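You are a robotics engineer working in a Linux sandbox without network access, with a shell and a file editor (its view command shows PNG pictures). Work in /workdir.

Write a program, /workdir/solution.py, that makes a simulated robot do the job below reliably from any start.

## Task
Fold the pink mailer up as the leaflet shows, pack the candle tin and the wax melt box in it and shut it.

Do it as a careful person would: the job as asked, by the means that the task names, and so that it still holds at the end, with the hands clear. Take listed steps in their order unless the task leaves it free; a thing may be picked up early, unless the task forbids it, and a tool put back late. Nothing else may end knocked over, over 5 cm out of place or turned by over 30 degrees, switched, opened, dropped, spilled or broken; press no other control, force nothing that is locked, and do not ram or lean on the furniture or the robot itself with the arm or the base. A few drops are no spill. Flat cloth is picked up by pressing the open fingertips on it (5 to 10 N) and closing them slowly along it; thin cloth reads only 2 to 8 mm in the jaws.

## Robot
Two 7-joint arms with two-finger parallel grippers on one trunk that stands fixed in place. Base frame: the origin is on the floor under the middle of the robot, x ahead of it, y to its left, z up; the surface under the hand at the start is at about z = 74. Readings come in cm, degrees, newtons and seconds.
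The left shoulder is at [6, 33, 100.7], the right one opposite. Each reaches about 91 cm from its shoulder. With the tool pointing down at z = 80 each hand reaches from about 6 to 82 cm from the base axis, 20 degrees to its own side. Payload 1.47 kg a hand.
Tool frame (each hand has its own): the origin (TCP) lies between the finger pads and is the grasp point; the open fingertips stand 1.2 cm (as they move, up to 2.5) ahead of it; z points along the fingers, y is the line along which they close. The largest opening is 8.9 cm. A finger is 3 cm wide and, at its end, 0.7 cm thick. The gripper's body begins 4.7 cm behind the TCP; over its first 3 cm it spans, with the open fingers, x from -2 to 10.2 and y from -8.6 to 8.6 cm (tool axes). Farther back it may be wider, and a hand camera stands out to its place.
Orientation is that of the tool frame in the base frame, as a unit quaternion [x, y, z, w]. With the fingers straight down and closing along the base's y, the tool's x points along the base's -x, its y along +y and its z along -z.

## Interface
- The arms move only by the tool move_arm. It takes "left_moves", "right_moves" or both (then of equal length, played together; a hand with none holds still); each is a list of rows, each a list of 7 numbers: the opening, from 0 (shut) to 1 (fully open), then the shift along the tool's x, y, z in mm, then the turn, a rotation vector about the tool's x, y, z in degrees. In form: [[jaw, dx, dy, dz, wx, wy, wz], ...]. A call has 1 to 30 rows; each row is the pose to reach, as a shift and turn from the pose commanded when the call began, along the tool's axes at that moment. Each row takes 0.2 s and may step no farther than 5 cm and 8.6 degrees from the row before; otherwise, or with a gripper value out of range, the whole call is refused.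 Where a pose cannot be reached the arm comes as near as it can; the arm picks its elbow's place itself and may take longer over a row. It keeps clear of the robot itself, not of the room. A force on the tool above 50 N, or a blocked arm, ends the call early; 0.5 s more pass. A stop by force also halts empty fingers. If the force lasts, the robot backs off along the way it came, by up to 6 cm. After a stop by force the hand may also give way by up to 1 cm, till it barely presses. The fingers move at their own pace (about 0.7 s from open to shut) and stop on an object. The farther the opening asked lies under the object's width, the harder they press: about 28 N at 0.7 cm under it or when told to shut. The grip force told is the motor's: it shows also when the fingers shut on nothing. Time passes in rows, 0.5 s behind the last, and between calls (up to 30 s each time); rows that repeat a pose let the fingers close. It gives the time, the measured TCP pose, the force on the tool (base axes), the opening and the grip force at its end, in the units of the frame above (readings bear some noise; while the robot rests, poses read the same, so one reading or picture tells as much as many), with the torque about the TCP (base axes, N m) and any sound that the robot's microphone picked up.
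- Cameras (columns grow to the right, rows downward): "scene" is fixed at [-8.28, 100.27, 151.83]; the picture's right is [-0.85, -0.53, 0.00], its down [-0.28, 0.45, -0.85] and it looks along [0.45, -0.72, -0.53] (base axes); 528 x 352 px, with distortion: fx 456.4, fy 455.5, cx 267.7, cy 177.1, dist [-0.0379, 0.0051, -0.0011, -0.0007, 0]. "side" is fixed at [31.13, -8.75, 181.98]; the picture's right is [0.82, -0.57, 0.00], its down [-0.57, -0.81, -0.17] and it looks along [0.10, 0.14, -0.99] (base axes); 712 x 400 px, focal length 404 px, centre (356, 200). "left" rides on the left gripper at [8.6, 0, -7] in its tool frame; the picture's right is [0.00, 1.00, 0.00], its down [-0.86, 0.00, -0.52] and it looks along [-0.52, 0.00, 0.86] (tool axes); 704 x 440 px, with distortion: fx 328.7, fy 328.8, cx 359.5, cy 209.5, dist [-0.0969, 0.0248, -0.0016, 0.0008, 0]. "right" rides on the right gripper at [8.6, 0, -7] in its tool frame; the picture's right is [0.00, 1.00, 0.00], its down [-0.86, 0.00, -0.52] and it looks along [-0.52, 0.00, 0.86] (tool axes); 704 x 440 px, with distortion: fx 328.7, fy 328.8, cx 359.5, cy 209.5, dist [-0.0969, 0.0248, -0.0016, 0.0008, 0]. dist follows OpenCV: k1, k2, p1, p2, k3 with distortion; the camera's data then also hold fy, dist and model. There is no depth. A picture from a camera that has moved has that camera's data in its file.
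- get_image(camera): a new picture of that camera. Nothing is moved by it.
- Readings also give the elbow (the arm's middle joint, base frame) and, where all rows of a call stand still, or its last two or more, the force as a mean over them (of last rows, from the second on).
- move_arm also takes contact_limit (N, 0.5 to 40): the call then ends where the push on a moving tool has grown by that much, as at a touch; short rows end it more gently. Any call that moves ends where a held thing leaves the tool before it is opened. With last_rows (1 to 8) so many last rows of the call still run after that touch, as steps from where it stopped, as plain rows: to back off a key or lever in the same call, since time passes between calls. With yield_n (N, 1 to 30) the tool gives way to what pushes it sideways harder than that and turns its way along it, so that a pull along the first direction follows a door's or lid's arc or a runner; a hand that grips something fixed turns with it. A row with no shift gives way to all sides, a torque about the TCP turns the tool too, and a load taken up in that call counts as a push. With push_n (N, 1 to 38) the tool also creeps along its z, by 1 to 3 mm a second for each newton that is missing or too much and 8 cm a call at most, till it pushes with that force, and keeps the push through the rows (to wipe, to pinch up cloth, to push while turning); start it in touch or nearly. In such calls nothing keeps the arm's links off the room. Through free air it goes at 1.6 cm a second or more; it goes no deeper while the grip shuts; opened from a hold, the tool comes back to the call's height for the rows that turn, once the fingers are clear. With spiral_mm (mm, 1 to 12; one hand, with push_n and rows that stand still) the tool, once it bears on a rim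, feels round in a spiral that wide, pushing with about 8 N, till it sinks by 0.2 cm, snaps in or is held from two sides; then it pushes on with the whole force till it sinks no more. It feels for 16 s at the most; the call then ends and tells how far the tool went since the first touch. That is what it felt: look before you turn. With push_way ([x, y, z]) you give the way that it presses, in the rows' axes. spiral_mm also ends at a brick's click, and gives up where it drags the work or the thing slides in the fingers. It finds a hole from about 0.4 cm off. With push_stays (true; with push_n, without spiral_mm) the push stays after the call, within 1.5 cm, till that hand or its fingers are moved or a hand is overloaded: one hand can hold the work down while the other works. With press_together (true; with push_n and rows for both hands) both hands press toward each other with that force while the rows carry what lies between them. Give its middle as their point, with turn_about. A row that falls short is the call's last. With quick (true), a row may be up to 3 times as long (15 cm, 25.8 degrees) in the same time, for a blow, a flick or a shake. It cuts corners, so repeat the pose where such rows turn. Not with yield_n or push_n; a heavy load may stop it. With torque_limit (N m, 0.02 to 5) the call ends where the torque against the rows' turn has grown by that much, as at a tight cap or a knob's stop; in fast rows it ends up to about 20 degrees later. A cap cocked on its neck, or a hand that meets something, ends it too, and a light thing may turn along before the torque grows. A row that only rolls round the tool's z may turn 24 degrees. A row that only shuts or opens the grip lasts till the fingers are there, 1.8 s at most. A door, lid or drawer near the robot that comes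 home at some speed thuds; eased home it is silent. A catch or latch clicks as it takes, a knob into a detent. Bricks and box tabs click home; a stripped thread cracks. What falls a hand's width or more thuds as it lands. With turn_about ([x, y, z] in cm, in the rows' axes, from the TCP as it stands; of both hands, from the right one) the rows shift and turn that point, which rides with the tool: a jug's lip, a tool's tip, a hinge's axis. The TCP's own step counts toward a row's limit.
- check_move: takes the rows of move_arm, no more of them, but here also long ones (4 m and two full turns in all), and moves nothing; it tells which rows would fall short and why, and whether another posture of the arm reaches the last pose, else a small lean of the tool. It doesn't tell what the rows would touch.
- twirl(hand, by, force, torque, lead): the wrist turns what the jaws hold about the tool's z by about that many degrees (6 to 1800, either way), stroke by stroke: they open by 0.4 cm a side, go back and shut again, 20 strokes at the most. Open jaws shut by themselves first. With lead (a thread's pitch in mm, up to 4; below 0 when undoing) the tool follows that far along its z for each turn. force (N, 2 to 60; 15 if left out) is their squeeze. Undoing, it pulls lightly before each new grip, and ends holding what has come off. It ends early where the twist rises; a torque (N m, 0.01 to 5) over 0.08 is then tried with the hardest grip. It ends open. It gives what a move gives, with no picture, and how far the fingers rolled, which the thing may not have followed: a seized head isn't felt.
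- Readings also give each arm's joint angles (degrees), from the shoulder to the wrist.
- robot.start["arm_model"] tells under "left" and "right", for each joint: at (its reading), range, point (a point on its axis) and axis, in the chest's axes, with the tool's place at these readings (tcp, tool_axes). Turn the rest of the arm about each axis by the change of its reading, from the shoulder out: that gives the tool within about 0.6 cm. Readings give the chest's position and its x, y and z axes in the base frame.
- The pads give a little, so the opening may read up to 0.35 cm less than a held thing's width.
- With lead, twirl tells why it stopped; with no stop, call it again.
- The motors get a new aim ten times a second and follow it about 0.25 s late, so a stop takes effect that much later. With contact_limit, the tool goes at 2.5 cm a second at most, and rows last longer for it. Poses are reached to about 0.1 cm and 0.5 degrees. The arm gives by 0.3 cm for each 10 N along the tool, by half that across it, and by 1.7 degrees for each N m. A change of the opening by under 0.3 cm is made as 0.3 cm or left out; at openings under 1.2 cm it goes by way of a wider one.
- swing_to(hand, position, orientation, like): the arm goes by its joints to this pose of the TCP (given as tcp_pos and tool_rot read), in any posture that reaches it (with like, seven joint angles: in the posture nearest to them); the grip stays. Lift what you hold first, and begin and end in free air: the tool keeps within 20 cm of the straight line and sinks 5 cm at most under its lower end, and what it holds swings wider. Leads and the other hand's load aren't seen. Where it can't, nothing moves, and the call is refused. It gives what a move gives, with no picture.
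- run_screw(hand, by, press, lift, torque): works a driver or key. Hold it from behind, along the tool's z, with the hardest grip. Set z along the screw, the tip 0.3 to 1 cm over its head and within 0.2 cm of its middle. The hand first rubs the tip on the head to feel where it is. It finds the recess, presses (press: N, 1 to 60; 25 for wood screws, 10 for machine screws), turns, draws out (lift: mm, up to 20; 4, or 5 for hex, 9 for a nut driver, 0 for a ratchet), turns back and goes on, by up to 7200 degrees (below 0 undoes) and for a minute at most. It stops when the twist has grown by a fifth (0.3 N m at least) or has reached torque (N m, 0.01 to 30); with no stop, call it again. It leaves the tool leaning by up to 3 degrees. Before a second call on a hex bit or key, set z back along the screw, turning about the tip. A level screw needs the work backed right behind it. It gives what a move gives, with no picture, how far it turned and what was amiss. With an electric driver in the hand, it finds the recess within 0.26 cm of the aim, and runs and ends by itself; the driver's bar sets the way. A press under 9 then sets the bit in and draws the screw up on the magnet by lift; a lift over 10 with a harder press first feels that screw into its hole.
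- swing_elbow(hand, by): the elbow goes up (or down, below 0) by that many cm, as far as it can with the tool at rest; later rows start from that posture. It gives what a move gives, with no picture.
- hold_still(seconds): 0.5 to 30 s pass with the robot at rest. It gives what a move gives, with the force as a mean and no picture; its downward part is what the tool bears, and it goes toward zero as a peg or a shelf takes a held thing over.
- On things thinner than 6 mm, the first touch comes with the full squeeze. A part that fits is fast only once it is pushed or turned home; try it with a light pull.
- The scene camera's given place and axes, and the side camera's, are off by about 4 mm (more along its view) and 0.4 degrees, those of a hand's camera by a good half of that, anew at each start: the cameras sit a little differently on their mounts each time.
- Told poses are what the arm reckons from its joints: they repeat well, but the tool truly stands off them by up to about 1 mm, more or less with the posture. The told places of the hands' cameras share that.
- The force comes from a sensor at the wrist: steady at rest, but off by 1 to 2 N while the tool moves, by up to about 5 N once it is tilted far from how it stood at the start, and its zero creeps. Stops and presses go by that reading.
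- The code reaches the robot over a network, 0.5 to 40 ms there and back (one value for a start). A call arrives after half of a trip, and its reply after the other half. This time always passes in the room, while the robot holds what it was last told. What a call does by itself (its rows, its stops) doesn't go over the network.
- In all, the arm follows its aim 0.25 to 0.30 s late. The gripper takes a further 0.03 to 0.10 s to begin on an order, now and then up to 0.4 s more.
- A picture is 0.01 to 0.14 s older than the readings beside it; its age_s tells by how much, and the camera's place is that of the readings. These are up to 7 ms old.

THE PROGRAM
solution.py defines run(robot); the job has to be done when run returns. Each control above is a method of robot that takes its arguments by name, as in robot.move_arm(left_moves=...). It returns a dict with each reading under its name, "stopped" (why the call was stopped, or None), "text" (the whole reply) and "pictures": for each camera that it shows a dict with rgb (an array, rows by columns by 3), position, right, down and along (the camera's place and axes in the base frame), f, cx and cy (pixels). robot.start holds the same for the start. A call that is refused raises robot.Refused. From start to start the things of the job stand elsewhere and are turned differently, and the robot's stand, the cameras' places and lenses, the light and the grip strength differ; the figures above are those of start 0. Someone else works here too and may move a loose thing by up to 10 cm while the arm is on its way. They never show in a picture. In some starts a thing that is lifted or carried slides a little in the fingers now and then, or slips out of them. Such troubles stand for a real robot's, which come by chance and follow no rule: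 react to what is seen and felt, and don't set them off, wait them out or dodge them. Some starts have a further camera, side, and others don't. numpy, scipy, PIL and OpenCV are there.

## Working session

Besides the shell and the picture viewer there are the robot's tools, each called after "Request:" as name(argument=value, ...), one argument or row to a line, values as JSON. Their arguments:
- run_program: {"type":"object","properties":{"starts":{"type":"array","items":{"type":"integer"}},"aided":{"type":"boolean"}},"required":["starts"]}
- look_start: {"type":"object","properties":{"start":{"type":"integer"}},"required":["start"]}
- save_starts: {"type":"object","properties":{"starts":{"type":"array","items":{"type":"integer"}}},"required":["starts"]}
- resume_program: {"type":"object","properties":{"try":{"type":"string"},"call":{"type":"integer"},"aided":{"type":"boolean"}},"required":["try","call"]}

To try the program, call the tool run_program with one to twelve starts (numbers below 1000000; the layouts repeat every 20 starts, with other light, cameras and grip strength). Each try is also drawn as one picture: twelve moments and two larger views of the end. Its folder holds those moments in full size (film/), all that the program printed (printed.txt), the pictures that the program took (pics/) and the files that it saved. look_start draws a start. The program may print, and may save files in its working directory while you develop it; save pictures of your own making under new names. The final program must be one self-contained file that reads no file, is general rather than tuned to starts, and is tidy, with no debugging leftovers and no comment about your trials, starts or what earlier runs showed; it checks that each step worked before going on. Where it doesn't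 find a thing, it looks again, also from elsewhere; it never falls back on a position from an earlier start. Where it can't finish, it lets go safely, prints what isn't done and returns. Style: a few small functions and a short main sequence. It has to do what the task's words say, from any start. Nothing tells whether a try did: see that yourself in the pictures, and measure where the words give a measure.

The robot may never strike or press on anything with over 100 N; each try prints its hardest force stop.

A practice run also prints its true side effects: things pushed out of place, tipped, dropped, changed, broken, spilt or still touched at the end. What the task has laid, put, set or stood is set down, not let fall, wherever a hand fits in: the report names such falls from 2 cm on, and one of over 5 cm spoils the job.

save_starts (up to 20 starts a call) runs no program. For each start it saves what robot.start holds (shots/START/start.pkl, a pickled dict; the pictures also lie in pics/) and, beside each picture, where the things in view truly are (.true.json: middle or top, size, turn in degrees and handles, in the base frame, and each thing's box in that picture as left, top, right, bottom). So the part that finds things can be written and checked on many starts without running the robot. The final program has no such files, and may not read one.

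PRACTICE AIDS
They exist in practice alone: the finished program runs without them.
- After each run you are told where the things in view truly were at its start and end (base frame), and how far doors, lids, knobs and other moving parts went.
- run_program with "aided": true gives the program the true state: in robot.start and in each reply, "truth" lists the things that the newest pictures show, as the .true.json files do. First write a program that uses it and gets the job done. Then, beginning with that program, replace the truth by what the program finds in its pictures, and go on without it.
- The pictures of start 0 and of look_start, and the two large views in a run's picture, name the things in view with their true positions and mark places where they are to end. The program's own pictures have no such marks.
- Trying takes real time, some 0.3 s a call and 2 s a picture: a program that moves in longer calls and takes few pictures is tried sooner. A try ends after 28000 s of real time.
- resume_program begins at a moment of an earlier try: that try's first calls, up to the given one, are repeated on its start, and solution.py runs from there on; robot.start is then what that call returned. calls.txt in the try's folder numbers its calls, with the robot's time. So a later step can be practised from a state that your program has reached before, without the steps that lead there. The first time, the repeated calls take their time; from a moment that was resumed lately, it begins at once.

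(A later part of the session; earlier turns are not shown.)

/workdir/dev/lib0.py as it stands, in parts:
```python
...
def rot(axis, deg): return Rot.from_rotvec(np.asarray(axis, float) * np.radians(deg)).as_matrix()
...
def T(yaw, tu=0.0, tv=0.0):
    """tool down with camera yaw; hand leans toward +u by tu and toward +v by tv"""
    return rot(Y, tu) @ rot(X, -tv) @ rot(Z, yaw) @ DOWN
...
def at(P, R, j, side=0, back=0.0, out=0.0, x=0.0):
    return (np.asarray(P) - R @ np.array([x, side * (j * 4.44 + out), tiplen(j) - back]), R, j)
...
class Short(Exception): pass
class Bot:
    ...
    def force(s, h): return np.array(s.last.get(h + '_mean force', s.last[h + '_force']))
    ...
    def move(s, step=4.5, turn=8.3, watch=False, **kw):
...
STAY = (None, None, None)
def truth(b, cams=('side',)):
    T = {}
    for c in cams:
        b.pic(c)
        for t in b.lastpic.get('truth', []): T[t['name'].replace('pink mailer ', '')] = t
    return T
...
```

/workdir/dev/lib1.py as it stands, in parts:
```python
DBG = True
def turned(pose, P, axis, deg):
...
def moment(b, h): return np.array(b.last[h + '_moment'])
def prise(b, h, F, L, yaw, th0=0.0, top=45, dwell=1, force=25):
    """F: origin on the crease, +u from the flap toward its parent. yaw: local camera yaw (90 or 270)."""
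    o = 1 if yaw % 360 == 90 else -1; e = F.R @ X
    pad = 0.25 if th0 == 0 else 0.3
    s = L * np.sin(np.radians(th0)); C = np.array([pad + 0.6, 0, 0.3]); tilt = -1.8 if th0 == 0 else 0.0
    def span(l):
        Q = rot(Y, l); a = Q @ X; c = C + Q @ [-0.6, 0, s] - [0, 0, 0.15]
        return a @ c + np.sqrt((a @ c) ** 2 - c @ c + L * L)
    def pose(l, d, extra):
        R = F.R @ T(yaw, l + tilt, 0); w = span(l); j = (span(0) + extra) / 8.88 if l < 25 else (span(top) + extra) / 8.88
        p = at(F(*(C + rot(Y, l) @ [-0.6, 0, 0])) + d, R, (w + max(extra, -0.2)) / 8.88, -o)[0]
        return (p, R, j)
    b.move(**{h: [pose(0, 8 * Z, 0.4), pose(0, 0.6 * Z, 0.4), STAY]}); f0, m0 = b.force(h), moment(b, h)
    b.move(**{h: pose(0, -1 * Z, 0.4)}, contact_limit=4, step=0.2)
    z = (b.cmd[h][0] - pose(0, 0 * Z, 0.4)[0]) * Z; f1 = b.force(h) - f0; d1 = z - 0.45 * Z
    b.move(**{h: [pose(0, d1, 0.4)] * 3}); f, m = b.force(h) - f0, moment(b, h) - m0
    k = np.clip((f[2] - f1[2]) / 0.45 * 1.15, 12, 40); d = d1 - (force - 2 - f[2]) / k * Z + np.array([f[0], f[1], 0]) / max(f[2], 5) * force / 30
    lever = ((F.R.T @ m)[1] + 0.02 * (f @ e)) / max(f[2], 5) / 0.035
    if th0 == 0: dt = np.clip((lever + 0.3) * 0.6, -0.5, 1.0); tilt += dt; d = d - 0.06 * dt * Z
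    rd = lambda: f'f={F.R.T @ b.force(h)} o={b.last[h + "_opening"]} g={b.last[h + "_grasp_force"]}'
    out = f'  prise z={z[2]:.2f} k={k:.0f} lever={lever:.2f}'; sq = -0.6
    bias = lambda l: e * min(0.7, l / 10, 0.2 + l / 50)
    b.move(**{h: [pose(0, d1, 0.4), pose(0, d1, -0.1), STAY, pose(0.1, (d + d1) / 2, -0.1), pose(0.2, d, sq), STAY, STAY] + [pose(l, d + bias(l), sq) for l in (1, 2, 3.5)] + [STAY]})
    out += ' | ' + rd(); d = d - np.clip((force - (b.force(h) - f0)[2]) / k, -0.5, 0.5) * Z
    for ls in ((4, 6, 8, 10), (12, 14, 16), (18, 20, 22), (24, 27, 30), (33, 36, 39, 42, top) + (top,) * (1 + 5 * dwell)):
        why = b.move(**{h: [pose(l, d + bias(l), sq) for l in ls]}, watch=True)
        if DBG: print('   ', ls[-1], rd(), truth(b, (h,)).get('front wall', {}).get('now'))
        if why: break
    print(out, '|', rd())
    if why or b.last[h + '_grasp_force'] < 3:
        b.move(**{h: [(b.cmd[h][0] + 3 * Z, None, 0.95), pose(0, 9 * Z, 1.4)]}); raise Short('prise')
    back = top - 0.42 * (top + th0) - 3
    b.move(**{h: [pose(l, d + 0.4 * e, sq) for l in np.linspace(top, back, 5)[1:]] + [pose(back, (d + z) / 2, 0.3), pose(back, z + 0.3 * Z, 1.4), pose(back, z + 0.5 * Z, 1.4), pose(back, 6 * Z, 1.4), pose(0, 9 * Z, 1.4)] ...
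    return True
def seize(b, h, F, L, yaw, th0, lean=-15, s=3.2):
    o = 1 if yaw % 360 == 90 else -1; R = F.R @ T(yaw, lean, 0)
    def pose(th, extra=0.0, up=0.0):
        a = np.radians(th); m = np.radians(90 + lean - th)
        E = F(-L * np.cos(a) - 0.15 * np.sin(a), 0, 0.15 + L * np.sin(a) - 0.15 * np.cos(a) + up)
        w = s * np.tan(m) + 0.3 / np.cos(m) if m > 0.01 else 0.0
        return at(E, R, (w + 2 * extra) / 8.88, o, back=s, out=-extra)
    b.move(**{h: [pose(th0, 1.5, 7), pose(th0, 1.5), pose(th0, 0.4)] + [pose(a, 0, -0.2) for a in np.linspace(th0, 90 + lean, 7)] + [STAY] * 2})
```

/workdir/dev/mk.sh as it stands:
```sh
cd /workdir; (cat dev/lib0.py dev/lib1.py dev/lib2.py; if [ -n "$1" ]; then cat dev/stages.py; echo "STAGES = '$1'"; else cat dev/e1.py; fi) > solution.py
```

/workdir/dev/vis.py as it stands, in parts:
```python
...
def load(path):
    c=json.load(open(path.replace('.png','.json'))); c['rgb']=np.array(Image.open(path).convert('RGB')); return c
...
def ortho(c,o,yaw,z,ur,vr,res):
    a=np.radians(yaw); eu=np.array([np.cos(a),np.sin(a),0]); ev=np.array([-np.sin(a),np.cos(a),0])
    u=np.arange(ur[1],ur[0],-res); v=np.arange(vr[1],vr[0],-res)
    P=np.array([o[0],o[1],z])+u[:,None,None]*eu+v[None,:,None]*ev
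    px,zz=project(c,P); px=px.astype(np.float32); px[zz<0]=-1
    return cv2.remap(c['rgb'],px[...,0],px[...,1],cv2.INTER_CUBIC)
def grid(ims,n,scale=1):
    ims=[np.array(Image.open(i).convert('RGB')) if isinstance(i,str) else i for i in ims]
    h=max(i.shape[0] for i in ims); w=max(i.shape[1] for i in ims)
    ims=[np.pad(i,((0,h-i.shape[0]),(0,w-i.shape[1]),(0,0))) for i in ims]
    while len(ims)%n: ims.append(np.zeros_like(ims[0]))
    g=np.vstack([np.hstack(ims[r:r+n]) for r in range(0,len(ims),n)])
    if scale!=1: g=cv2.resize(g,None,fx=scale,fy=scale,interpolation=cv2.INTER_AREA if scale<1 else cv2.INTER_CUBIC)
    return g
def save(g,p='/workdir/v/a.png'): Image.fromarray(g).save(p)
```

Request:
resume_program(
  try="033_start19",
  call=24,
  aided=true,
)

```text
start 19: the program ran to its end; ended at 76 s after 17 calls; force stops 0; side effects: none; picture: runs/038_start19/film.png
truly, at the start (base frame, cm): pink mailer middle [42.1, 11.2, 74.1], turned -82.0 degrees; candle tin middle [33.5, -20.5, 75.3], turned -38.0 degrees; pink mailer inside top [42.5, 11.2, 74.3], turned -82.0 degrees; wax melt box middle [53.2, -18.7, 75.0], turned -15.0 degrees; grooved post middle [48.7, -44.0, 80.8], turned -90.0 degrees; lantern roof middle [59.9, -38.0, 76.7], turned -90.0 degrees; grooved post middle [44.2, -44.0, 80.8], turned -90.0 degrees; grooved post middle [39.7, -44.0, 80.8], turned -90.0 degrees; pink mailer left outer wall middle [40.3, 23.8, 74.1], turned to -0.0 degrees (shut 90.0, open 0.0); red pillar candle middle [35.9, -34.0, 77.5], turned 90.0 degrees; pink mailer left wall top middle [39.8, 27.6, 74.1], turned to 0.0 degrees (shut 90.0, open 0.0); pink mailer left back ear middle [49.4, 23.8, 74.1], turned to 0.0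 degrees (shut 90.0, open 0.0); pink mailer left front ear middle [31.6, 21.3, 74.1], turned to -0.0 degrees (shut 90.0, open 0.0); pink mailer left inner wall middle [39.2, 31.3, 74.1], turned to 0.0 degrees (shut 90.0, open 0.0); pink mailer back wall middle [51.2, 12.5, 74.1], turned to -0.0 degrees (shut 90.0, open 0.0); post holder middle [41.9, -44.0, 75.2], turned -90.0 degrees
truly, at the end (base frame, cm): pink mailer middle [41.9, 9.2, 74.2], turned -87.0 degrees; candle tin middle [33.5, -20.5, 75.3], turned -38.0 degrees; pink mailer inside top [42.3, 9.2, 74.3], turned -87.0 degrees; wax melt box middle [53.2, -18.7, 75.0], turned -15.0 degrees; pink mailer front wall middle [32.8, 8.8, 74.3], turned to 2.8 degrees (shut 90.0, open 0.0); pink mailer left front ear middle [32.4, 20.3, 74.3], turned to 0.1 degrees (shut 90.0, open 0.0); pink mailer left outer wall middle [41.2, 22.0, 74.2], turned to 0.1 degrees (shut 90.0, open 0.0); pink mailer left inner wall middle [40.9, 29.3, 75.2], turned to 18.7 degrees (shut 90.0, open 0.0); pink mailer right front ear middle [33.5, -2.7, 74.3], turned to 0.0 degrees (shut 90.0, open 0.0); pink mailer left back ear middle [50.3, 21.1, 74.2], turned to 0.3 degrees (shut 90.0, open 0.0); pink mailer right outer wall middle [42.5, -3.6, 74.2], turned to 0.1 degrees (shut 90.0, open 0.0); pink mailer back wall middle [51.0, 9.6, 74.2], turned to -0.0 degrees (shut 90.0, open 0.0); pink mailer right wall top middle [42.7, -7.4, 74.2], turned to -0.2 degrees (shut 90.0, open 0.0); pink mailer left lid wing middle [59.3, 20.8, 74.2], turned to 0.1 degrees (shut 90.0, open 0.0); pink mailer right back ear middle [51.4, -1.9, 74.2], turned to 0.0 degrees (shut 90.0, open 0.0); pink mailer right inner wall middle [42.9, -11.0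, 75.1], turned to 15.6 degrees (shut 90.0, open 0.0)
truly, parts that move: pink mailer left outer wall turns from 90 (shut) to 0 (open) degrees: -0 at the start, -0 to 0.1 on the way, 0.1 at the end; pink mailer left wall top turns from 90 (shut) to 0 (open) degrees: 0 at the start, -0.6 to 0 on the way, -0.6 at the end; pink mailer left back ear turns from 90 (shut) to 0 (open) degrees: 0 at the start, 0 to 0.3 on the way, 0.3 at the end; pink mailer left front ear turns from 90 (shut) to 0 (open) degrees: -0 at the start, -0 to 0.1 on the way, 0.1 at the end; pink mailer left inner wall turns from 90 (shut) to 0 (open) degrees: 0 at the start, 0 to 18.9 on the way, 18.7 at the end; pink mailer back wall turns from 90 (shut) to 0 (open) degrees: -0 at the start, -0 to -0 on the way, -0 at the end; pink mailer right inner wall turns from 90 (shut) to 0 (open) degrees: 14.8 at the start, 14.8 to 15.6 on the way, 15.6 at the end; pink mailer right wall top turns from 90 (shut) to 0 (open) degrees: -0.1 at the start, -0.2 to -0.1 on the way, -0.2 at the end
[1] s1 t=51.4 [41.2, 9.5, 74.2] -87.0 0 RIW=14.8 FL [ 0.2  0.3 -0.3] FR [ 0.1  0.2 -0.3]
    10 f=[-9.48 -3.65 23.6 ] o=7.04 g=23.5 7.0
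    16 f=[-7.2   0.14 19.9 ] o=7.07 g=19.9 12.6
    22 f=[-7.93 -0.52 19.3 ] o=7.15 g=21.2 18.2
  # 15 stopped in row 3 (right hand): the held thing left the tool; 
    30 f=[-0.63 -0.57  2.8 ] o=6.21 g=0.1 2.7
  prise z=-0.11 k=20 lever=0.11 | f=[-5.9   0.18 16.3 ] o=6.85 g=13.5 | f=[-0.63 -0.57  2.8 ] o=6.21 g=0.1
SHORT prise
```

```bash
cd /workdir; ls runs/038_start19/pics | grep png | tr '\n' ' '; python3 - <<'E'
import cv2,glob,json,numpy as np
fs=sorted(glob.glob('runs/038_start19/pics/*right.png'))
ims=[]
for f in fs[:3]:
    im=cv2.imread(f)[::-1,::-1]; c=json.load(open(f[:-4]+'.json')); print(f, c['position'], np.degrees(np.arcsin(c['right'][2])))
    g=lambda x: (255*(x/255.)**0.6).astype(np.uint8)
    ims.append(np.hstack([cv2.resize(g(im[110:210,200:300]),None,fx=4,fy=4,interpolation=cv2.INTER_CUBIC),cv2.resize(g(im[110:210,400:500]),None,fx=4,fy=4,interpolation=cv2.INTER_CUBIC)]))
cv2.imwrite('v/a.png',np.vstack(ims))
E
grep -A2 -E "^(9|11|13) " runs/038_start19/log.txt | grep right
```

```text
033_scene.png 034_scene.png 045_right.png 048_right.png 050_right.png 052_right.png runs/038_start19/pics/045_right.png [33.08, 21.31, 83.3] -7.0364067436161175
runs/038_start19/pics/048_right.png [34.25, 21.35, 83.5] -13.085216859674631
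runs/038_start19/pics/050_right.png [35.28, 21.44, 83.51] -18.959516631070567
   right p=[32.61 12.73 76.27] F=[-9.3 -4.1 23.6] open=7.04 g=23.5 q=[ 54  31   4 110   6  43 -40]
   right p=[33.03 12.78 76.56] F=[-7.2 -0.2 19.9] open=7.07 g=19.9 q=[ 50  33   6 106  10  49 -44]
   right p=[33.41 12.79 76.81] F=[-7.9 -0.9 19.3] open=7.15 g=21.2 q=[ 47  36   8 100  12  56 -47]
```

View /workdir/v/a.png

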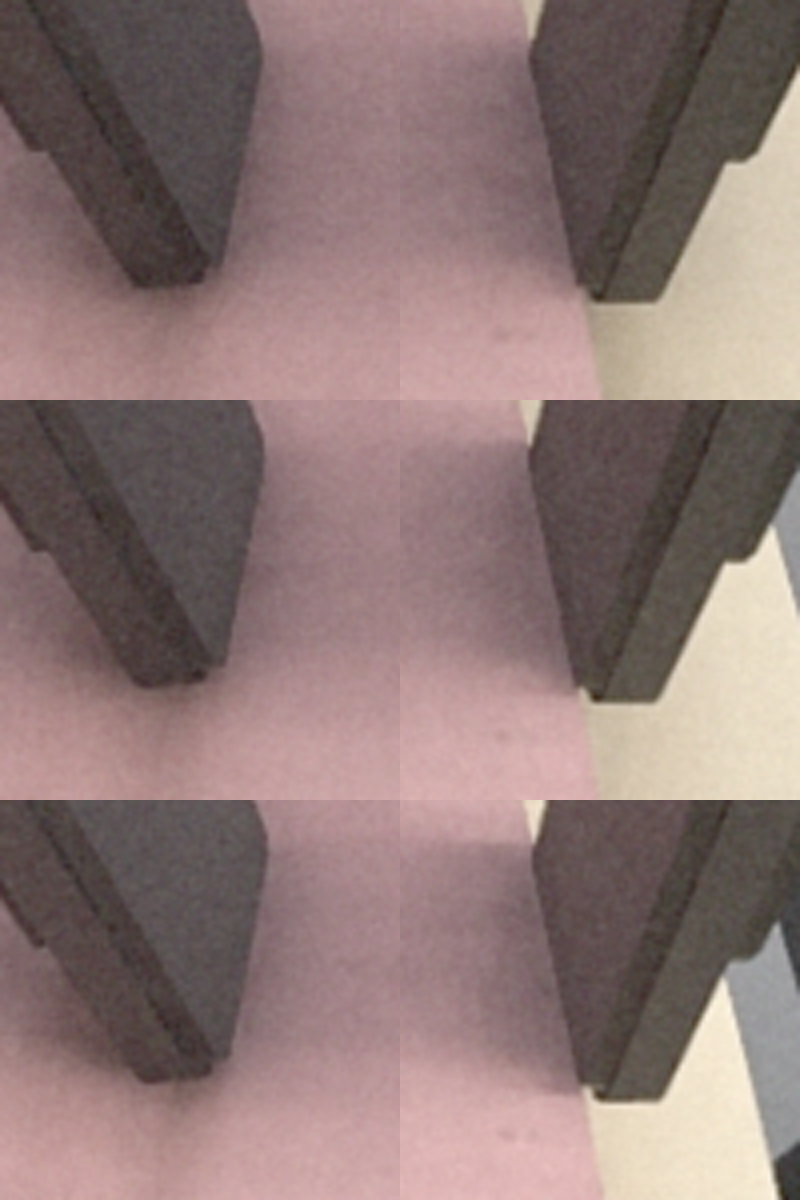

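```bash
cd /workdir; python3 - <<'E'
s=open('dev/lib1.py').read()
s=s.replace("w = span(l); j = (span(0) + extra) / 8.88 if l < 25 else (span(top) + extra) / 8.88","w = span(l); j = (span(0) + extra) / 8.88")
s=s.replace("sq = -0.6\n","sq = -0.5\n")
s=s.replace("(18, 20, 22), (24, 27, 30), (33, 36, 39, 42, top) + (top,) * (1 + 5 * dwell)):","(18, 20, 22), (24, 27, 30), (33, 36, 38), (41, 43, top) + (top,) * (1 + 5 * dwell)):\n        if b.last[h + '_grasp_force'] < 8: sq -= 0.3")
open('dev/lib1.py','w').write(s)
E
sh dev/mk.sh 123
```

```text
(no output)
```

Request:
resume_program(
  try="033_start19",
  call=24,
  aided=true,
)

```text
start 19: the program ran to its end; ended at 72 s after 13 calls; force stops 0; side effects: none; picture: runs/039_start19/film.png
truly, at the start (base frame, cm): pink mailer middle [42.1, 11.2, 74.1], turned -82.0 degrees; candle tin middle [33.5, -20.5, 75.3], turned -38.0 degrees; pink mailer inside top [42.5, 11.2, 74.3], turned -82.0 degrees; wax melt box middle [53.2, -18.7, 75.0], turned -15.0 degrees; grooved post middle [48.7, -44.0, 80.8], turned -90.0 degrees; lantern roof middle [59.9, -38.0, 76.7], turned -90.0 degrees; grooved post middle [44.2, -44.0, 80.8], turned -90.0 degrees; grooved post middle [39.7, -44.0, 80.8], turned -90.0 degrees; pink mailer left outer wall middle [40.3, 23.8, 74.1], turned to -0.0 degrees (shut 90.0, open 0.0); red pillar candle middle [35.9, -34.0, 77.5], turned 90.0 degrees; pink mailer left wall top middle [39.8, 27.6, 74.1], turned to 0.0 degrees (shut 90.0, open 0.0); pink mailer left back ear middle [49.4, 23.8, 74.1], turned to 0.0 degrees (shut 90.0, open 0.0); pink mailer left front ear middle [31.6, 21.3, 74.1], turned to -0.0 degrees (shut 90.0, open 0.0); pink mailer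 left inner wall middle [39.2, 31.3, 74.1], turned to 0.0 degrees (shut 90.0, open 0.0); pink mailer back wall middle [51.2, 12.5, 74.1], turned to -0.0 degrees (shut 90.0, open 0.0); post holder middle [41.9, -44.0, 75.2], turned -90.0 degrees
truly, at the end (base frame, cm): pink mailer middle [41.4, 9.3, 74.2], turned -87.0 degrees; candle tin middle [33.5, -20.5, 75.3], turned -38.0 degrees; pink mailer inside top [41.8, 9.3, 74.3], turned -87.0 degrees; wax melt box middle [53.2, -18.7, 75.0], turned -15.0 degrees; pink mailer front wall middle [32.3, 8.8, 74.2], turned to 0.1 degrees (shut 90.0, open 0.0); pink mailer left front ear middle [31.9, 20.3, 74.2], turned to 0.1 degrees (shut 90.0, open 0.0); pink mailer left outer wall middle [40.7, 22.0, 74.2], turned to 0.1 degrees (shut 90.0, open 0.0); pink mailer left inner wall middle [40.4, 29.4, 75.2], turned to 18.7 degrees (shut 90.0, open 0.0); pink mailer right front ear middle [33.0, -2.7, 74.2], turned to 0.1 degrees (shut 90.0, open 0.0); pink mailer right outer wall middle [42.0, -3.5, 74.2], turned to 0.0 degrees (shut 90.0, open 0.0); pink mailer back wall middle [50.5, 9.7, 74.2], turned to -0.0 degrees (shut 90.0, open 0.0); pink mailer left back ear middle [49.8, 21.2, 74.2], turned to 0.3 degrees (shut 90.0, open 0.0); pink mailer right wall top middle [42.2, -7.3, 74.2], turned to -0.2 degrees (shut 90.0, open 0.0); pink mailer left lid wing middle [58.8, 20.9, 74.2], turned to 0.2 degrees (shut 90.0, open 0.0); pink mailer right back ear middle [50.9, -1.8, 74.2], turned to 0.0 degrees (shut 90.0, open 0.0); pink mailer right inner wall middle [42.4, -10.9, 75.1], turned to 15.5 degrees (shut 90.0, open 0.0)
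truly, parts that move: pink mailer left outer wall turns from 90 (shut) to 0 (open) degrees: -0 at the start, -0 to 0.4 on the way, 0.1 at the end; pink mailer left wall top turns from 90 (shut) to 0 (open) degrees: 0 at the start, -0.6 to 0 on the way, -0.6 at the end; pink mailer left back ear turns from 90 (shut) to 0 (open) degrees: 0 at the start, 0 to 0.3 on the way, 0.3 at the end; pink mailer left front ear turns from 90 (shut) to 0 (open) degrees: -0 at the start, -0 to 0.1 on the way, 0.1 at the end; pink mailer left inner wall turns from 90 (shut) to 0 (open) degrees: 0 at the start, 0 to 18.9 on the way, 18.7 at the end; pink mailer back wall turns from 90 (shut) to 0 (open) degrees: -0 at the start, -0 to -0 on the way, -0 at the end; pink mailer right inner wall turns from 90 (shut) to 0 (open) degrees: 14.8 at the start, 14.8 to 15.5 on the way, 15.5 at the end; pink mailer right wall top turns from 90 (shut) to 0 (open) degrees: -0.1 at the start, -0.2 to -0.1 on the way, -0.2 at the end
[1] s1 t=51.4 [41.2, 9.5, 74.2] -87.0 0 RIW=14.8 FL [ 0.2  0.3 -0.3] FR [ 0.1  0.2 -0.3]
    10 f=[-7.77 -3.43 22.7 ] o=7.28 g=22.6 6.3
  # 11 stopped in row 3 (right hand): the held thing left the tool; 
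    16 f=[ 0.09 -0.2   2.4 ] o=6.53 g=0.2 0.1
  prise z=-0.10 k=17 lever=-0.01 | f=[-5.44 -0.64 18.1 ] o=6.91 g=14.7 | f=[ 0.09 -0.2   2.4 ] o=6.53 g=0.2
SHORT prise
```

```bash
cd /workdir
python3 - <<'E'
s=open('dev/lib1.py').read()
a=s.index('def prise'); b=s.index('def seize')
s=s[:a]+'''def prise(b, h, F, L, yaw, th0=0.0, top=45, dwell=1, force=19):
    """F: origin on the crease, +u from the flap toward its parent. yaw: local camera yaw (90 or 270)."""
    o = 1 if yaw % 360 == 90 else -1; e = F.R @ X; pad = 0.25; tilt = -1.8 if th0 == 0 else 0.0
    s = L * np.sin(np.radians(th0)); C = np.array([pad + 0.4, 0, 0.3])
    def span(l):
        Q = rot(Y, l); a = Q @ X; c = C + Q @ [-0.4, 0, s] - [0, 0, 0.15]
        return a @ c + np.sqrt((a @ c) ** 2 - c @ c + L * L)
    def pose(l, d, extra):
        R = F.R @ T(yaw, l + tilt, 0)
        p = at(F(*(C + rot(Y, l) @ [-0.4, 0, 0])) + d, R, (span(l) + max(extra, -0.2)) / 8.88, -o)[0]
        return (p, R, (span(0) + extra) / 8.88)
    b.move(**{h: [pose(0, 8 * Z, 0.4), pose(0, 0.6 * Z, 0.4), STAY]}); f0, m0 = b.force(h), moment(b, h)
    b.move(**{h: pose(0, -1 * Z, 0.4)}, contact_limit=4, step=0.2)
    z = (b.cmd[h][0] - pose(0, 0 * Z, 0.4)[0]) * Z; f1 = b.force(h) - f0; d1 = z - 0.45 * Z
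    b.move(**{h: [pose(0, d1, 0.4)] * 3}); f, m = b.force(h) - f0, moment(b, h) - m0
    k = np.clip((f[2] - f1[2]) / 0.45 * 1.15, 14, 40); d = d1 - (force - f[2]) / k * Z + np.array([f[0], f[1], 0]) / max(f[2], 5) * force / 30
    lever = ((F.R.T @ m)[1] + 0.02 * (f @ e)) / max(f[2], 5) / 0.035
    if th0 == 0: dt = np.clip((lever + 0.3) * 0.6, -0.5, 1.0); tilt += dt; d = d - 0.06 * dt * Z
    rd = lambda: f'f={F.R.T @ b.force(h)} o={b.last[h + "_opening"]} g={b.last[h + "_grasp_force"]}'
    print(f'  prise z={z[2]:.2f} k={k:.0f} lever={lever:.2f}')
    bias = lambda l: e * min(0.6, l / 60)
    grip = [pose(0, d1, 0.4), pose(0, d1, -0.1), STAY, pose(0.1, (d + d1) / 2, -0.1), pose(0.2, d, -0.5), STAY, STAY]
    if th0 == 0:
        b.move(**{h: grip + [pose(l, d + bias(l), -0.5) for l in np.linspace(1, 12.5, 9)] + [STAY] * 12}, watch=True)
        print('   1:', rd(), DBG and truth(b, (h,)).get(DBG, {}).get('now'))
        b.move(**{h: [STAY] * 8 + [pose(l, d + bias(l), -0.5) for l in (9, 5, 2)] + [pose(0, d1, 0.4), STAY, pose(0, z, 0.4)]})
        if DBG: print('   rest', truth(b, (h,)).get(DBG, {}).get('now'))
    sq = -0.5; why = b.move(**{h: grip + [pose(l, d + bias(l), sq) for l in np.linspace(1, 20, 10)]}, watch=True)
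    for ls in ((23, 26, 29, 32), (35, 38, 41, 43, top) + (top,) * (1 + 5 * dwell)):
        print('   2:', rd(), DBG and truth(b, (h,)).get(DBG, {}).get('now'))
        if why: break
        if b.last[h + '_grasp_force'] < 10: sq -= 0.3
        why = b.move(**{h: [pose(l, d + bias(l), sq) for l in ls]}, watch=True)
    print('   3:', rd())
    if why or b.last[h + '_grasp_force'] < 3:
        b.move(**{h: [(b.cmd[h][0] + 3 * Z, None, 0.95), pose(0, 9 * Z, 1.4)]}); raise Short('prise')
    back = top - 0.42 * (top + th0) - 3
    b.move(**{h: [pose(l, d + 0.4 * e, sq) for l in np.linspace(top, back, 5)[1:]] + [pose(back, (d + z) / 2, 0.3), pose(back, z + 0.3 * Z, 1.4), pose(back, z + 0.5 * Z, 1.4), pose(back, 6 * Z, 1.4), pose(0, 9 * Z, 1.4)]})
    return True
'''+s[b:]
s=s.replace("DBG = True","DBG = 'front wall'")
open('dev/lib1.py','w').write(s)
E
sh dev/mk.sh 123
```

```text
(no output)
```

Request:
resume_program(
  try="033_start19",
  call=24,
  aided=true,
)

```text
start 19: the program ran to its end; ended at 80 s after 16 calls; force stops 0; side effects: none; picture: runs/040_start19/film.png
truly, at the start (base frame, cm): pink mailer middle [42.1, 11.2, 74.1], turned -82.0 degrees; candle tin middle [33.5, -20.5, 75.3], turned -38.0 degrees; pink mailer inside top [42.5, 11.2, 74.3], turned -82.0 degrees; wax melt box middle [53.2, -18.7, 75.0], turned -15.0 degrees; grooved post middle [48.7, -44.0, 80.8], turned -90.0 degrees; lantern roof middle [59.9, -38.0, 76.7], turned -90.0 degrees; grooved post middle [44.2, -44.0, 80.8], turned -90.0 degrees; grooved post middle [39.7, -44.0, 80.8], turned -90.0 degrees; pink mailer left outer wall middle [40.3, 23.8, 74.1], turned to -0.0 degrees (shut 90.0, open 0.0); red pillar candle middle [35.9,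 -34.0, 77.5], turned 90.0 degrees; pink mailer left wall top middle [39.8, 27.6, 74.1], turned to 0.0 degrees (shut 90.0, open 0.0); pink mailer left back ear middle [49.4, 23.8, 74.1], turned to 0.0 degrees (shut 90.0, open 0.0); pink mailer left front ear middle [31.6, 21.3, 74.1], turned to -0.0 degrees (shut 90.0, open 0.0); pink mailer left inner wall middle [39.2, 31.3, 74.1], turned to 0.0 degrees (shut 90.0, open 0.0); pink mailer back wall middle [51.2, 12.5, 74.1], turned to -0.0 degrees (shut 90.0, open 0.0); post holder middle [41.9, -44.0, 75.2], turned -90.0 degrees
truly, at the end (base frame, cm): pink mailer middle [41.9, 9.3, 74.2], turned -87.0 degrees; candle tin middle [33.5, -20.5, 75.3], turned -38.0 degrees; pink mailer inside top [42.3, 9.3, 74.3], turned -87.0 degrees; wax melt box middle [53.2, -18.7, 75.0], turned -15.0 degrees; pink mailer front wall middle [32.9, 8.9, 74.4], turned to 4.0 degrees (shut 90.0, open 0.0); pink mailer left front ear middle [32.4, 20.4, 74.4], turned to 0.1 degrees (shut 90.0, open 0.0); pink mailer left outer wall middle [41.3, 22.1, 74.2], turned to 0.1 degrees (shut 90.0, open 0.0); pink mailer left inner wall middle [41.0, 29.4, 75.2], turned to 18.7 degrees (shut 90.0, open 0.0); pink mailer right front ear middle [33.5, -2.6, 74.4], turned to 0.2 degrees (shut 90.0, open 0.0); pink mailer right outer wall middle [42.5, -3.5, 74.2], turned to 0.0 degrees (shut 90.0, open 0.0); pink mailer left back ear middle [50.3, 21.2, 74.2], turned to 0.3 degrees (shut 90.0, open 0.0); pink mailer back wall middle [51.0, 9.8, 74.2], turned to -0.0 degrees (shut 90.0, open 0.0); pink mailer right wall top middle [42.7, -7.2, 74.2], turned to -0.2 degrees (shut 90.0, open 0.0); pink mailer left lid wing middle [59.4, 20.9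, 74.2], turned to 0.0 degrees (shut 90.0, open 0.0); pink mailer right back ear middle [51.4, -1.7, 74.2], turned to 0.1 degrees (shut 90.0, open 0.0); pink mailer right inner wall middle [42.9, -10.8, 75.0], turned to 15.4 degrees (shut 90.0, open 0.0)
truly, parts that move: pink mailer left outer wall turns from 90 (shut) to 0 (open) degrees: -0 at the start, -0 to 0.3 on the way, 0.1 at the end; pink mailer left wall top turns from 90 (shut) to 0 (open) degrees: 0 at the start, -0.6 to 0 on the way, -0.5 at the end; pink mailer left back ear turns from 90 (shut) to 0 (open) degrees: 0 at the start, 0 to 0.3 on the way, 0.3 at the end; pink mailer left front ear turns from 90 (shut) to 0 (open) degrees: -0 at the start, -0 to 0.1 on the way, 0.1 at the end; pink mailer left inner wall turns from 90 (shut) to 0 (open) degrees: 0 at the start, 0 to 18.9 on the way, 18.7 at the end; pink mailer back wall turns from 90 (shut) to 0 (open) degrees: -0 at the start, -0 to -0 on the way, -0 at the end; pink mailer right inner wall turns from 90 (shut) to 0 (open) degrees: 14.8 at the start, 14.8 to 15.4 on the way, 15.4 at the end; pink mailer right wall top turns from 90 (shut) to 0 (open) degrees: -0.1 at the start, -0.2 to -0.1 on the way, -0.2 at the end
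[1] s1 t=51.4 [41.2, 9.5, 74.2] -87.0 0 RIW=14.8 FL [ 0.2  0.3 -0.3] FR [ 0.1  0.2 -0.3]
  prise z=-0.10 k=16 lever=-0.16
   1: f=[-6.52 -2.03 16.77] o=7.01 g=15.3 11.1
   rest 0.1
   2: f=[-4.69  0.42 14.9 ] o=6.91 g=13.8 17.6
  # 14 stopped in row 4 (right hand): the held thing left the tool; 
   2: f=[-0.41 -0.18  2.7 ] o=6.48 g=0.1 4.0
   3: f=[-0.41 -0.18  2.7 ] o=6.48 g=0.1
SHORT prise
```

```bash
cd /workdir; cat dev/vis.py; python3 - <<'E'
import pickle
s=pickle.load(open('shots/3/start.pkl','rb')); print(s.keys()); print({k:(v if k!='rgb' else v.shape) for k,v in s['pictures']['left'].items()})
E
```

```text
import numpy as np, cv2, json, glob
from PIL import Image
def load(path):
    c=json.load(open(path.replace('.png','.json'))); c['rgb']=np.array(Image.open(path).convert('RGB')); return c
def project(c,P):
    d=np.asarray(P,float)-np.array(c['position']); z=d@np.array(c['along']); x=d@np.array(c['right'])/z; y=d@np.array(c['down'])/z
    k=c.get('dist')
    if k is not None:
        r2=np.minimum(x*x+y*y,3.0); g=1+k[0]*r2+k[1]*r2*r2
        x,y=x*g+2*k[2]*x*y+k[3]*(r2+2*x*x), y*g+k[2]*(r2+2*y*y)+2*k[3]*x*y
    return np.stack([c['cx']+c['f']*x, c['cy']+c.get('fy',c['f'])*y],-1), z
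def ortho(c,o,yaw,z,ur,vr,res):
    a=np.radians(yaw); eu=np.array([np.cos(a),np.sin(a),0]); ev=np.array([-np.sin(a),np.cos(a),0])
    u=np.arange(ur[1],ur[0],-res); v=np.arange(vr[1],vr[0],-res)
    P=np.array([o[0],o[1],z])+u[:,None,None]*eu+v[None,:,None]*ev
    px,zz=project(c,P); px=px.astype(np.float32); px[zz<0]=-1
    return cv2.remap(c['rgb'],px[...,0],px[...,1],cv2.INTER_CUBIC)
def grid(ims,n,scale=1):
    ims=[np.array(Image.open(i).convert('RGB')) if isinstance(i,str) else i for i in ims]
    h=max(i.shape[0] for i in ims); w=max(i.shape[1] for i in ims)
    ims=[np.pad(i,((0,h-i.shape[0]),(0,w-i.shape[1]),(0,0))) for i in ims]
    while len(ims)%n: ims.append(np.zeros_like(ims[0]))
    g=np.vstack([np.hstack(ims[r:r+n]) for r in range(0,len(ims),n)])
    if scale!=1: g=cv2.resize(g,None,fx=scale,fy=scale,interpolation=cv2.INTER_AREA if scale<1 else cv2.INTER_CUBIC)
    return g
def save(g,p='/workdir/v/a.png'): Image.fromarray(g).save(p)
dict_keys(['stopped', 'text', 'time', 'left_tcp_pos', 'left_tool_rot', 'left_force', 'left_moment', 'left_opening', 'left_grasp_force', 'left_joint angles', 'left_elbow', 'right_tcp_pos', 'right_tool_rot', 'right_force', 'right_moment', 'right_opening', 'right_grasp_force', 'right_joint angles', 'right_elbow', 'chest position', 'chest axes', 'pictures', 'arm_model'])
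{'position': array([ 40.75,  20.65, 106.84]), 'right': array([-1.2e-03,  1.0e+00, -1.0e-04]), 'down': array([0.855 , 0.0011, 0.5188]), 'along': array([ 5.188e-01,  5.000e-04, -8.550e-01]), 'f': 328.7, 'cx': 359.5, 'cy': 209.5, 'fy': 328.8, 'dist': array([-0.0969,  0.0248, -0.0016,  0.0008,  0.    ]), 'model': 'radial', 'age_s': 0.046, 'rgb': (440, 704, 3)}
```

```bash
cd /workdir; python3 - <<'E'
import sys,pickle; sys.path.insert(0,'dev')
from vis import *
ims=[]
for s in range(20):
    P=pickle.load(open(f'shots/{s}/start.pkl','rb'))['pictures']
    im=ortho(P['scene'],(0,0),0,74,(10,100),(-50,65),0.4).copy()
    for x in (20,30,40,80): cv2.line(im,(0,int((100-x)/.4)),(12,int((100-x)/.4)),(0,0,255),1)
    cv2.line(im,(int(65/.4),215),(int(65/.4),225),(0,0,255),1)
    cv2.putText(im,str(s)+('s' if 'side' in P else ''),(5,18),0,0.6,(0,0,255),2); ims.append(im)
save(grid(ims,5))
E
```

```text
(no output)
```

View /workdir/v/a.png

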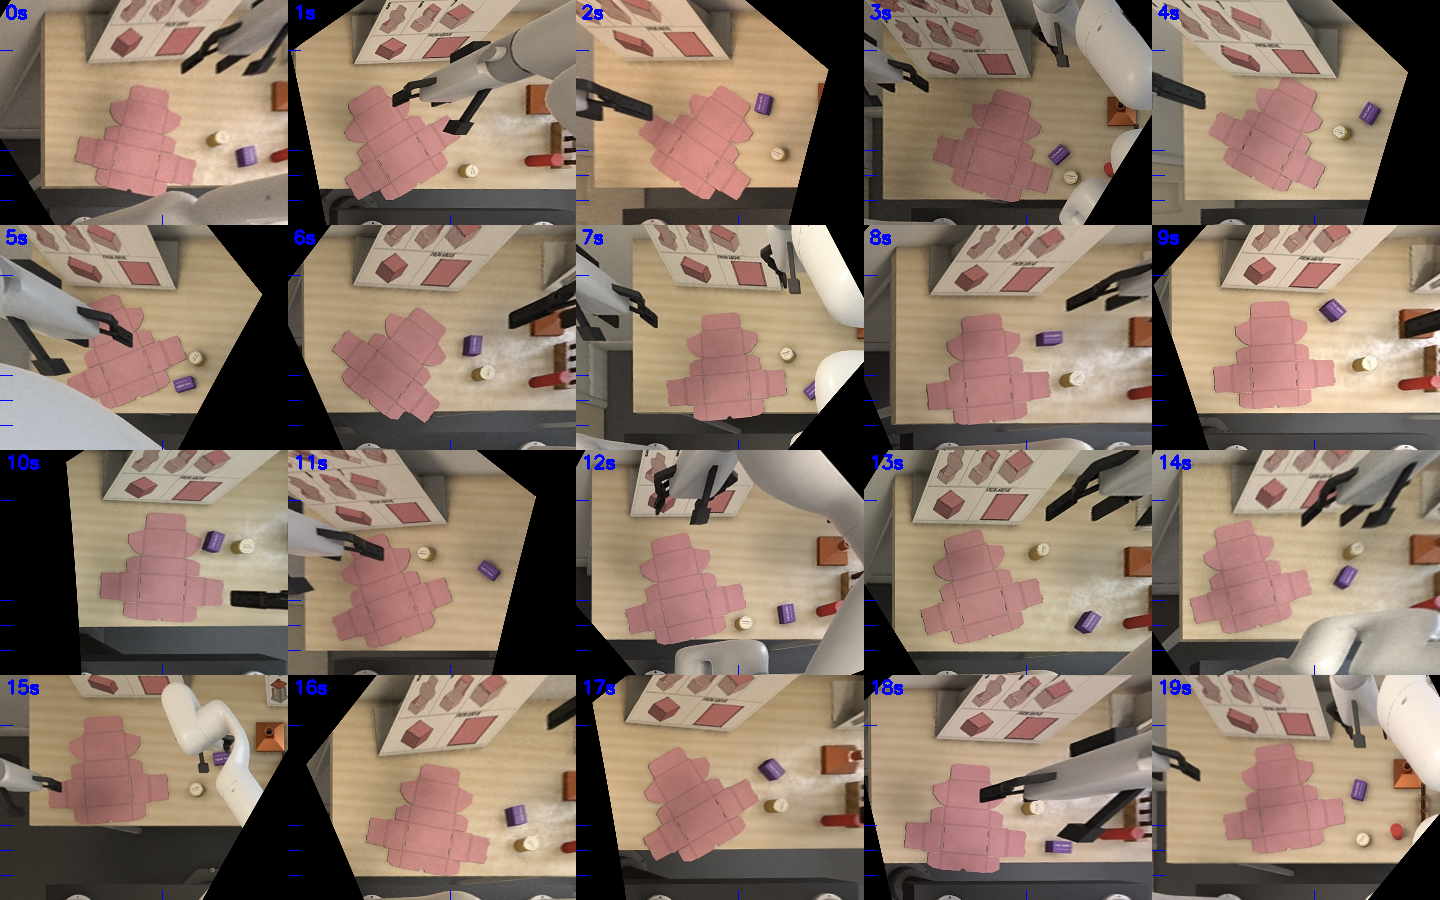

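```bash
cd /workdir; sed -n '/^def run/,$p' runs/019_start*/solution.py | head -40; cat runs/019_start*/printed.txt | cut -c1-170 | head -30; cat dev/fake.py
```

```text
def run(robot):
    b = Bot(robot); M = Frame(39.9, 17.5, 4); h = 'left'
    def st(tag, pic=True):
        if pic: angles(b, tag, ('scene',))
        print('    ', tag, 'outer', M.inv(point(b, h, 1)), 'F', M.R.T @ b.force(h))
    R = M.R @ T(90, -20, 0); v = -2.8 + 5.6 * 1; L = 6.85; j = 0.5
    def w(th, s=1.6, ex=0.0):
        a = np.radians(th); n = np.array([-np.sin(a), 0, -np.cos(a)]); d = np.array([-np.cos(a), 0, np.sin(a)])
        H = np.array([-5.65, v, 0.15]) + (0.15 + ex) * n
        if th < 70: return at(M(*(H + L * d)), R, j, 1, back=s)
        return at(M(*(H + (L - s) * d)), R, j, 1)
    b.move(left=at(M(-14, v, 8), R, j, 1))
    roll(b, right=-180); press(b, 'right', M(3.3, -6, 0.3 + 0.5), M.R @ T(180, 0, -35)); st('hold', False); print(b.force('right'))
    b.move(left=[at(M(-13, v, 0.5), R, j, 1), w(17, 1.5)]); st('edge', False)
    rest = 17
    for top, wait in ((60, 0), (90, 0), (90, 15), (120, 0), (150, 0), (170, 0)):
        up = list(np.arange(rest, top, 10)) + [top] * 3
        b.move(left=[w(a) for a in up]); st(f'{top}')
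        if wait: b.call('hold_still', seconds=wait); st('waited')
        rest = max(17, 0.6 * (top - 15) - 12)
        b.move(left=[w(a) for a in np.linspace(top, rest, 8)]); st('back')
  # 4 stopped in row 9 (right hand): touch
     hold outer [-14.     2.69   7.96] F [-0.38  0.33 -0.1 ]
[ 0.5  1.  11.7]
     edge outer [-11.75   2.75   0.55] F [-0.39  0.23 -0.3 ]
[8] 60 t=30.5 [40.0, 17.6, 74.2] -87.0 0 FW=54.8 FL [-3.77  1.46 -0.9 ] FR [ 1.06  1.19 11.68]
     60 outer [-8.92  2.83  4.31] F [-3.66  1.72 -0.9 ]
[10] back t=32.7 [40.0, 17.6, 74.1] -87.0 0 FW=25.6 FL [-0.3  0.1  0. ] FR [ 1.1  1.1 11.6]
     back outer [-11.74   2.74   0.43] F [-0.29  0.12  0.  ]
[12] 90 t=35.6 [40.1, 17.6, 74.2] -88.0 0 FW=83.7 FL [-3.95  0.17 -0.16] FR [ 2.26  1.3  10.9 ]
     90 outer [-6.03  2.71  5.32] F [-3.93  0.45 -0.16]
[14] back t=37.8 [40.1, 17.6, 74.1] -88.0 0 FW=41.4 FL [-0.3  0.1  0.1] FR [ 2.3  1.2 10.9]
     back outer [-10.93   2.74   2.24] F [-0.29  0.12  0.1 ]
[16] 90 t=40.3 [40.2, 17.6, 74.1] -88.0 0 FW=84.4 FL [-3.71  0.48  0.82] FR [ 2.49  1.27 10.83]
     90 outer [-5.88  2.7   5.3 ] F [-3.67  0.74  0.82]
[18] waited t=55.9 [40.2, 17.6, 74.1] -88.0 0 FW=84.6 FL [-3.46  0.35  0.57] FR [ 2.45  1.13 10.94]
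     waited outer [-5.86  2.7   5.3 ] F [-3.43  0.59  0.57]
[20] back t=58.1 [40.2, 17.7, 74.1] -88.0 0 FW=48.5 FL [-0.2  0.2 -0.3] FR [ 2.5  1.  10.9]
     back outer [-10.94   2.73   2.17] F [-0.19  0.21 -0.3 ]
[22] 120 t=61.2 [40.2, 17.7, 74.1] -88.0 0 FW=114.6 FL [-2.72 -0.44  2.71] FR [ 2.32  1.08 11.01]
     120 outer [-3.24  2.65  4.76] F [-2.74 -0.25  2.71]
[24] back t=63.5 [40.2, 17.7, 74.1] -88.0 0 FW=58.3 FL [-0.3  0.2  0. ] FR [ 2.2  0.9 11.2]
     back outer [-9.55  2.73  3.79] F [-0.29  0.22  0.  ]
  # 25 stops so far: 1, the hardest at 50 N | stopped in row 13 (right hand): the force on the tool passed its limit at 50 N (the readings are from after the stop); the c
[26] 150 t=66.6 [40.9, 17.8, 74.1] -89.0 0 FW=136.0 LFE=-4.1 RBE=1.2 RFE=-4.1 FL [-9.51  1.11 14.63] FR [ 1.63 -0.9  14.54]
     150 outer [-1.5   2.62  3.22] F [-9.41  1.77 14.63]
  # 27 stops so far: 1, the hardest at 50 N
[28] back t=68.8 [41.3, 18.0, 74.1] -90.0 0 FW=71.4 LFE=-1.1 RBE=1.2 RFE=-1.1 FL [-0.2  0.1  0. ] FR [ 0.7 -0.1  1.3]
     back outer [-7.67  2.82  4.94] F [-0.19  0.11  0.  ]
  # 29 stops so far: 1, the hardest at 50 N
[30] 170 t=72.8 [42.7, 18.1, 74.1] -95.0 0 FW=140.6 LFE=-11.5 RBE=1.1 RFE=-11.5 FL [-6.29  1.01 14.69] FR [0.86 0.02 1.34]
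"""Offline stand-in for the robot: IK reach check and hand-hand clearance."""
import sys, pickle, numpy as np
sys.path.insert(0, '/workdir/dev')
from scipy.spatial.transform import Rotation as Rot
from kin import Arm
import geo
import os; VERB = os.environ.get('V')
class Fake:
    class Refused(Exception): pass
    def __init__(s, start=19):
        S = pickle.load(open(f'/workdir/shots/{start}/start.pkl', 'rb')); s.start = S; s.t = 0.0; s.n = 0; s.clouds = None; s.skip = ('tip', 'fin')
        s.arm = {h: Arm(h) for h in ('left', 'right')}; s.q = {h: np.radians(S[h + '_joint angles']) for h in s.arm}
        s.cmd = {h: (np.array(S[h + '_tcp_pos'], float), Rot.from_quat(S[h + '_tool_rot']).as_matrix(), 1.0) for h in s.arm}; s.tag = ''
    def reply(s, stopped=None):
        r = {'time': round(s.t, 1), 'stopped': stopped, 'text': ''}
        for h, (p, R, j) in s.cmd.items():
            r.update({h + '_tcp_pos': p, h + '_tool_rot': Rot.from_matrix(R).as_quat(), h + '_force': [0, 0, 0], h + '_moment': [0, 0, 0], h + '_opening': max(0.3, j * 8.88), h + '_grasp_force': 20, h + '_joint angles': np.degrees(s.q[h])})
        return r
    def hold_still(s, seconds): s.t += seconds; return s.reply()
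    def swing_to(s, hand, position, orientation, like):
        s.cmd[hand] = (np.array(position), Rot.from_quat(orientation).as_matrix(), s.cmd[hand][2]); s.t += 2.5
        s.q[hand], e = s.arm[hand].ik(*s.cmd[hand][:2], np.radians(like), 80)
        if e > 0.1: print('   ! swing', s.tag, hand, e)
        return s.reply()
    def move_arm(s, **kw):
        s.n += 1; c0 = dict(s.cmd); rows = {h: kw[h + '_moves'] for h in s.arm if h + '_moves' in kw}; N = len(next(iter(rows.values()))); s.t += 0.2 * N + 0.5
        worst = {h: (0, 0) for h in rows}; lim = {h: (99, 0) for h in rows}; near = (99,); nearm = (99,)
        for i in range(N):
            for h in rows:
                r = rows[h][i]; p0, R0, _ = c0[h]; a = s.arm[h]
                s.cmd[h] = (p0 + R0 @ np.array(r[1:4]) / 10, R0 @ Rot.from_rotvec(np.radians(r[4:])).as_matrix(), r[0])
                s.q[h], e = a.ik(*s.cmd[h][:2], s.q[h], 25); worst[h] = max(worst[h], (e, i))
                m = np.degrees(np.minimum(s.q[h] - a.lim[:, 0], a.lim[:, 1] - s.q[h])); lim[h] = min(lim[h], (m.min(), int(m.argmin()) + 1))
            if i % 2 == 0 or i == N - 1:
                if np.linalg.norm(s.cmd['left'][0] - s.cmd['right'][0]) < 45:
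                    near = min(near, geo.dist(s.cmd['left'], {'o': np.vstack(list(geo.hand_pts(s.cmd['right']).values()))[::3]})[0][:2])
                for h in rows:
                    if s.clouds is not None: nearm = min(nearm, geo.dist(s.cmd[h], s.clouds, s.skip)[0])
        msg = [f'{h} UNREACH {e:.1f}@{i}' for h, (e, i) in worst.items() if e > 0.1] + [f'{h} j{j} margin {m:.0f}' for h, (m, j) in lim.items() if m < 6]
        if near[0] < 4: msg.append(f'hands {near[0]:.1f} {near[1]}')
        if nearm[0] < 1.0: msg.append(f'card {nearm[0]:.1f} {nearm[1:]}')
        if VERB: msg.append(' '.join(str(np.degrees(s.q[h]).round().astype(int)) for h in rows))
        if msg: print(f'   !{s.n} {s.tag} t={s.t:.0f}', '; '.join(msg))
        if 'contact_limit' in kw: s.cmd = {h: ((c0[h][0] + s.cmd[h][0]) / 2, *s.cmd[h][1:]) for h in c0}
        return s.reply('touch' if 'contact_limit' in kw else None)
```

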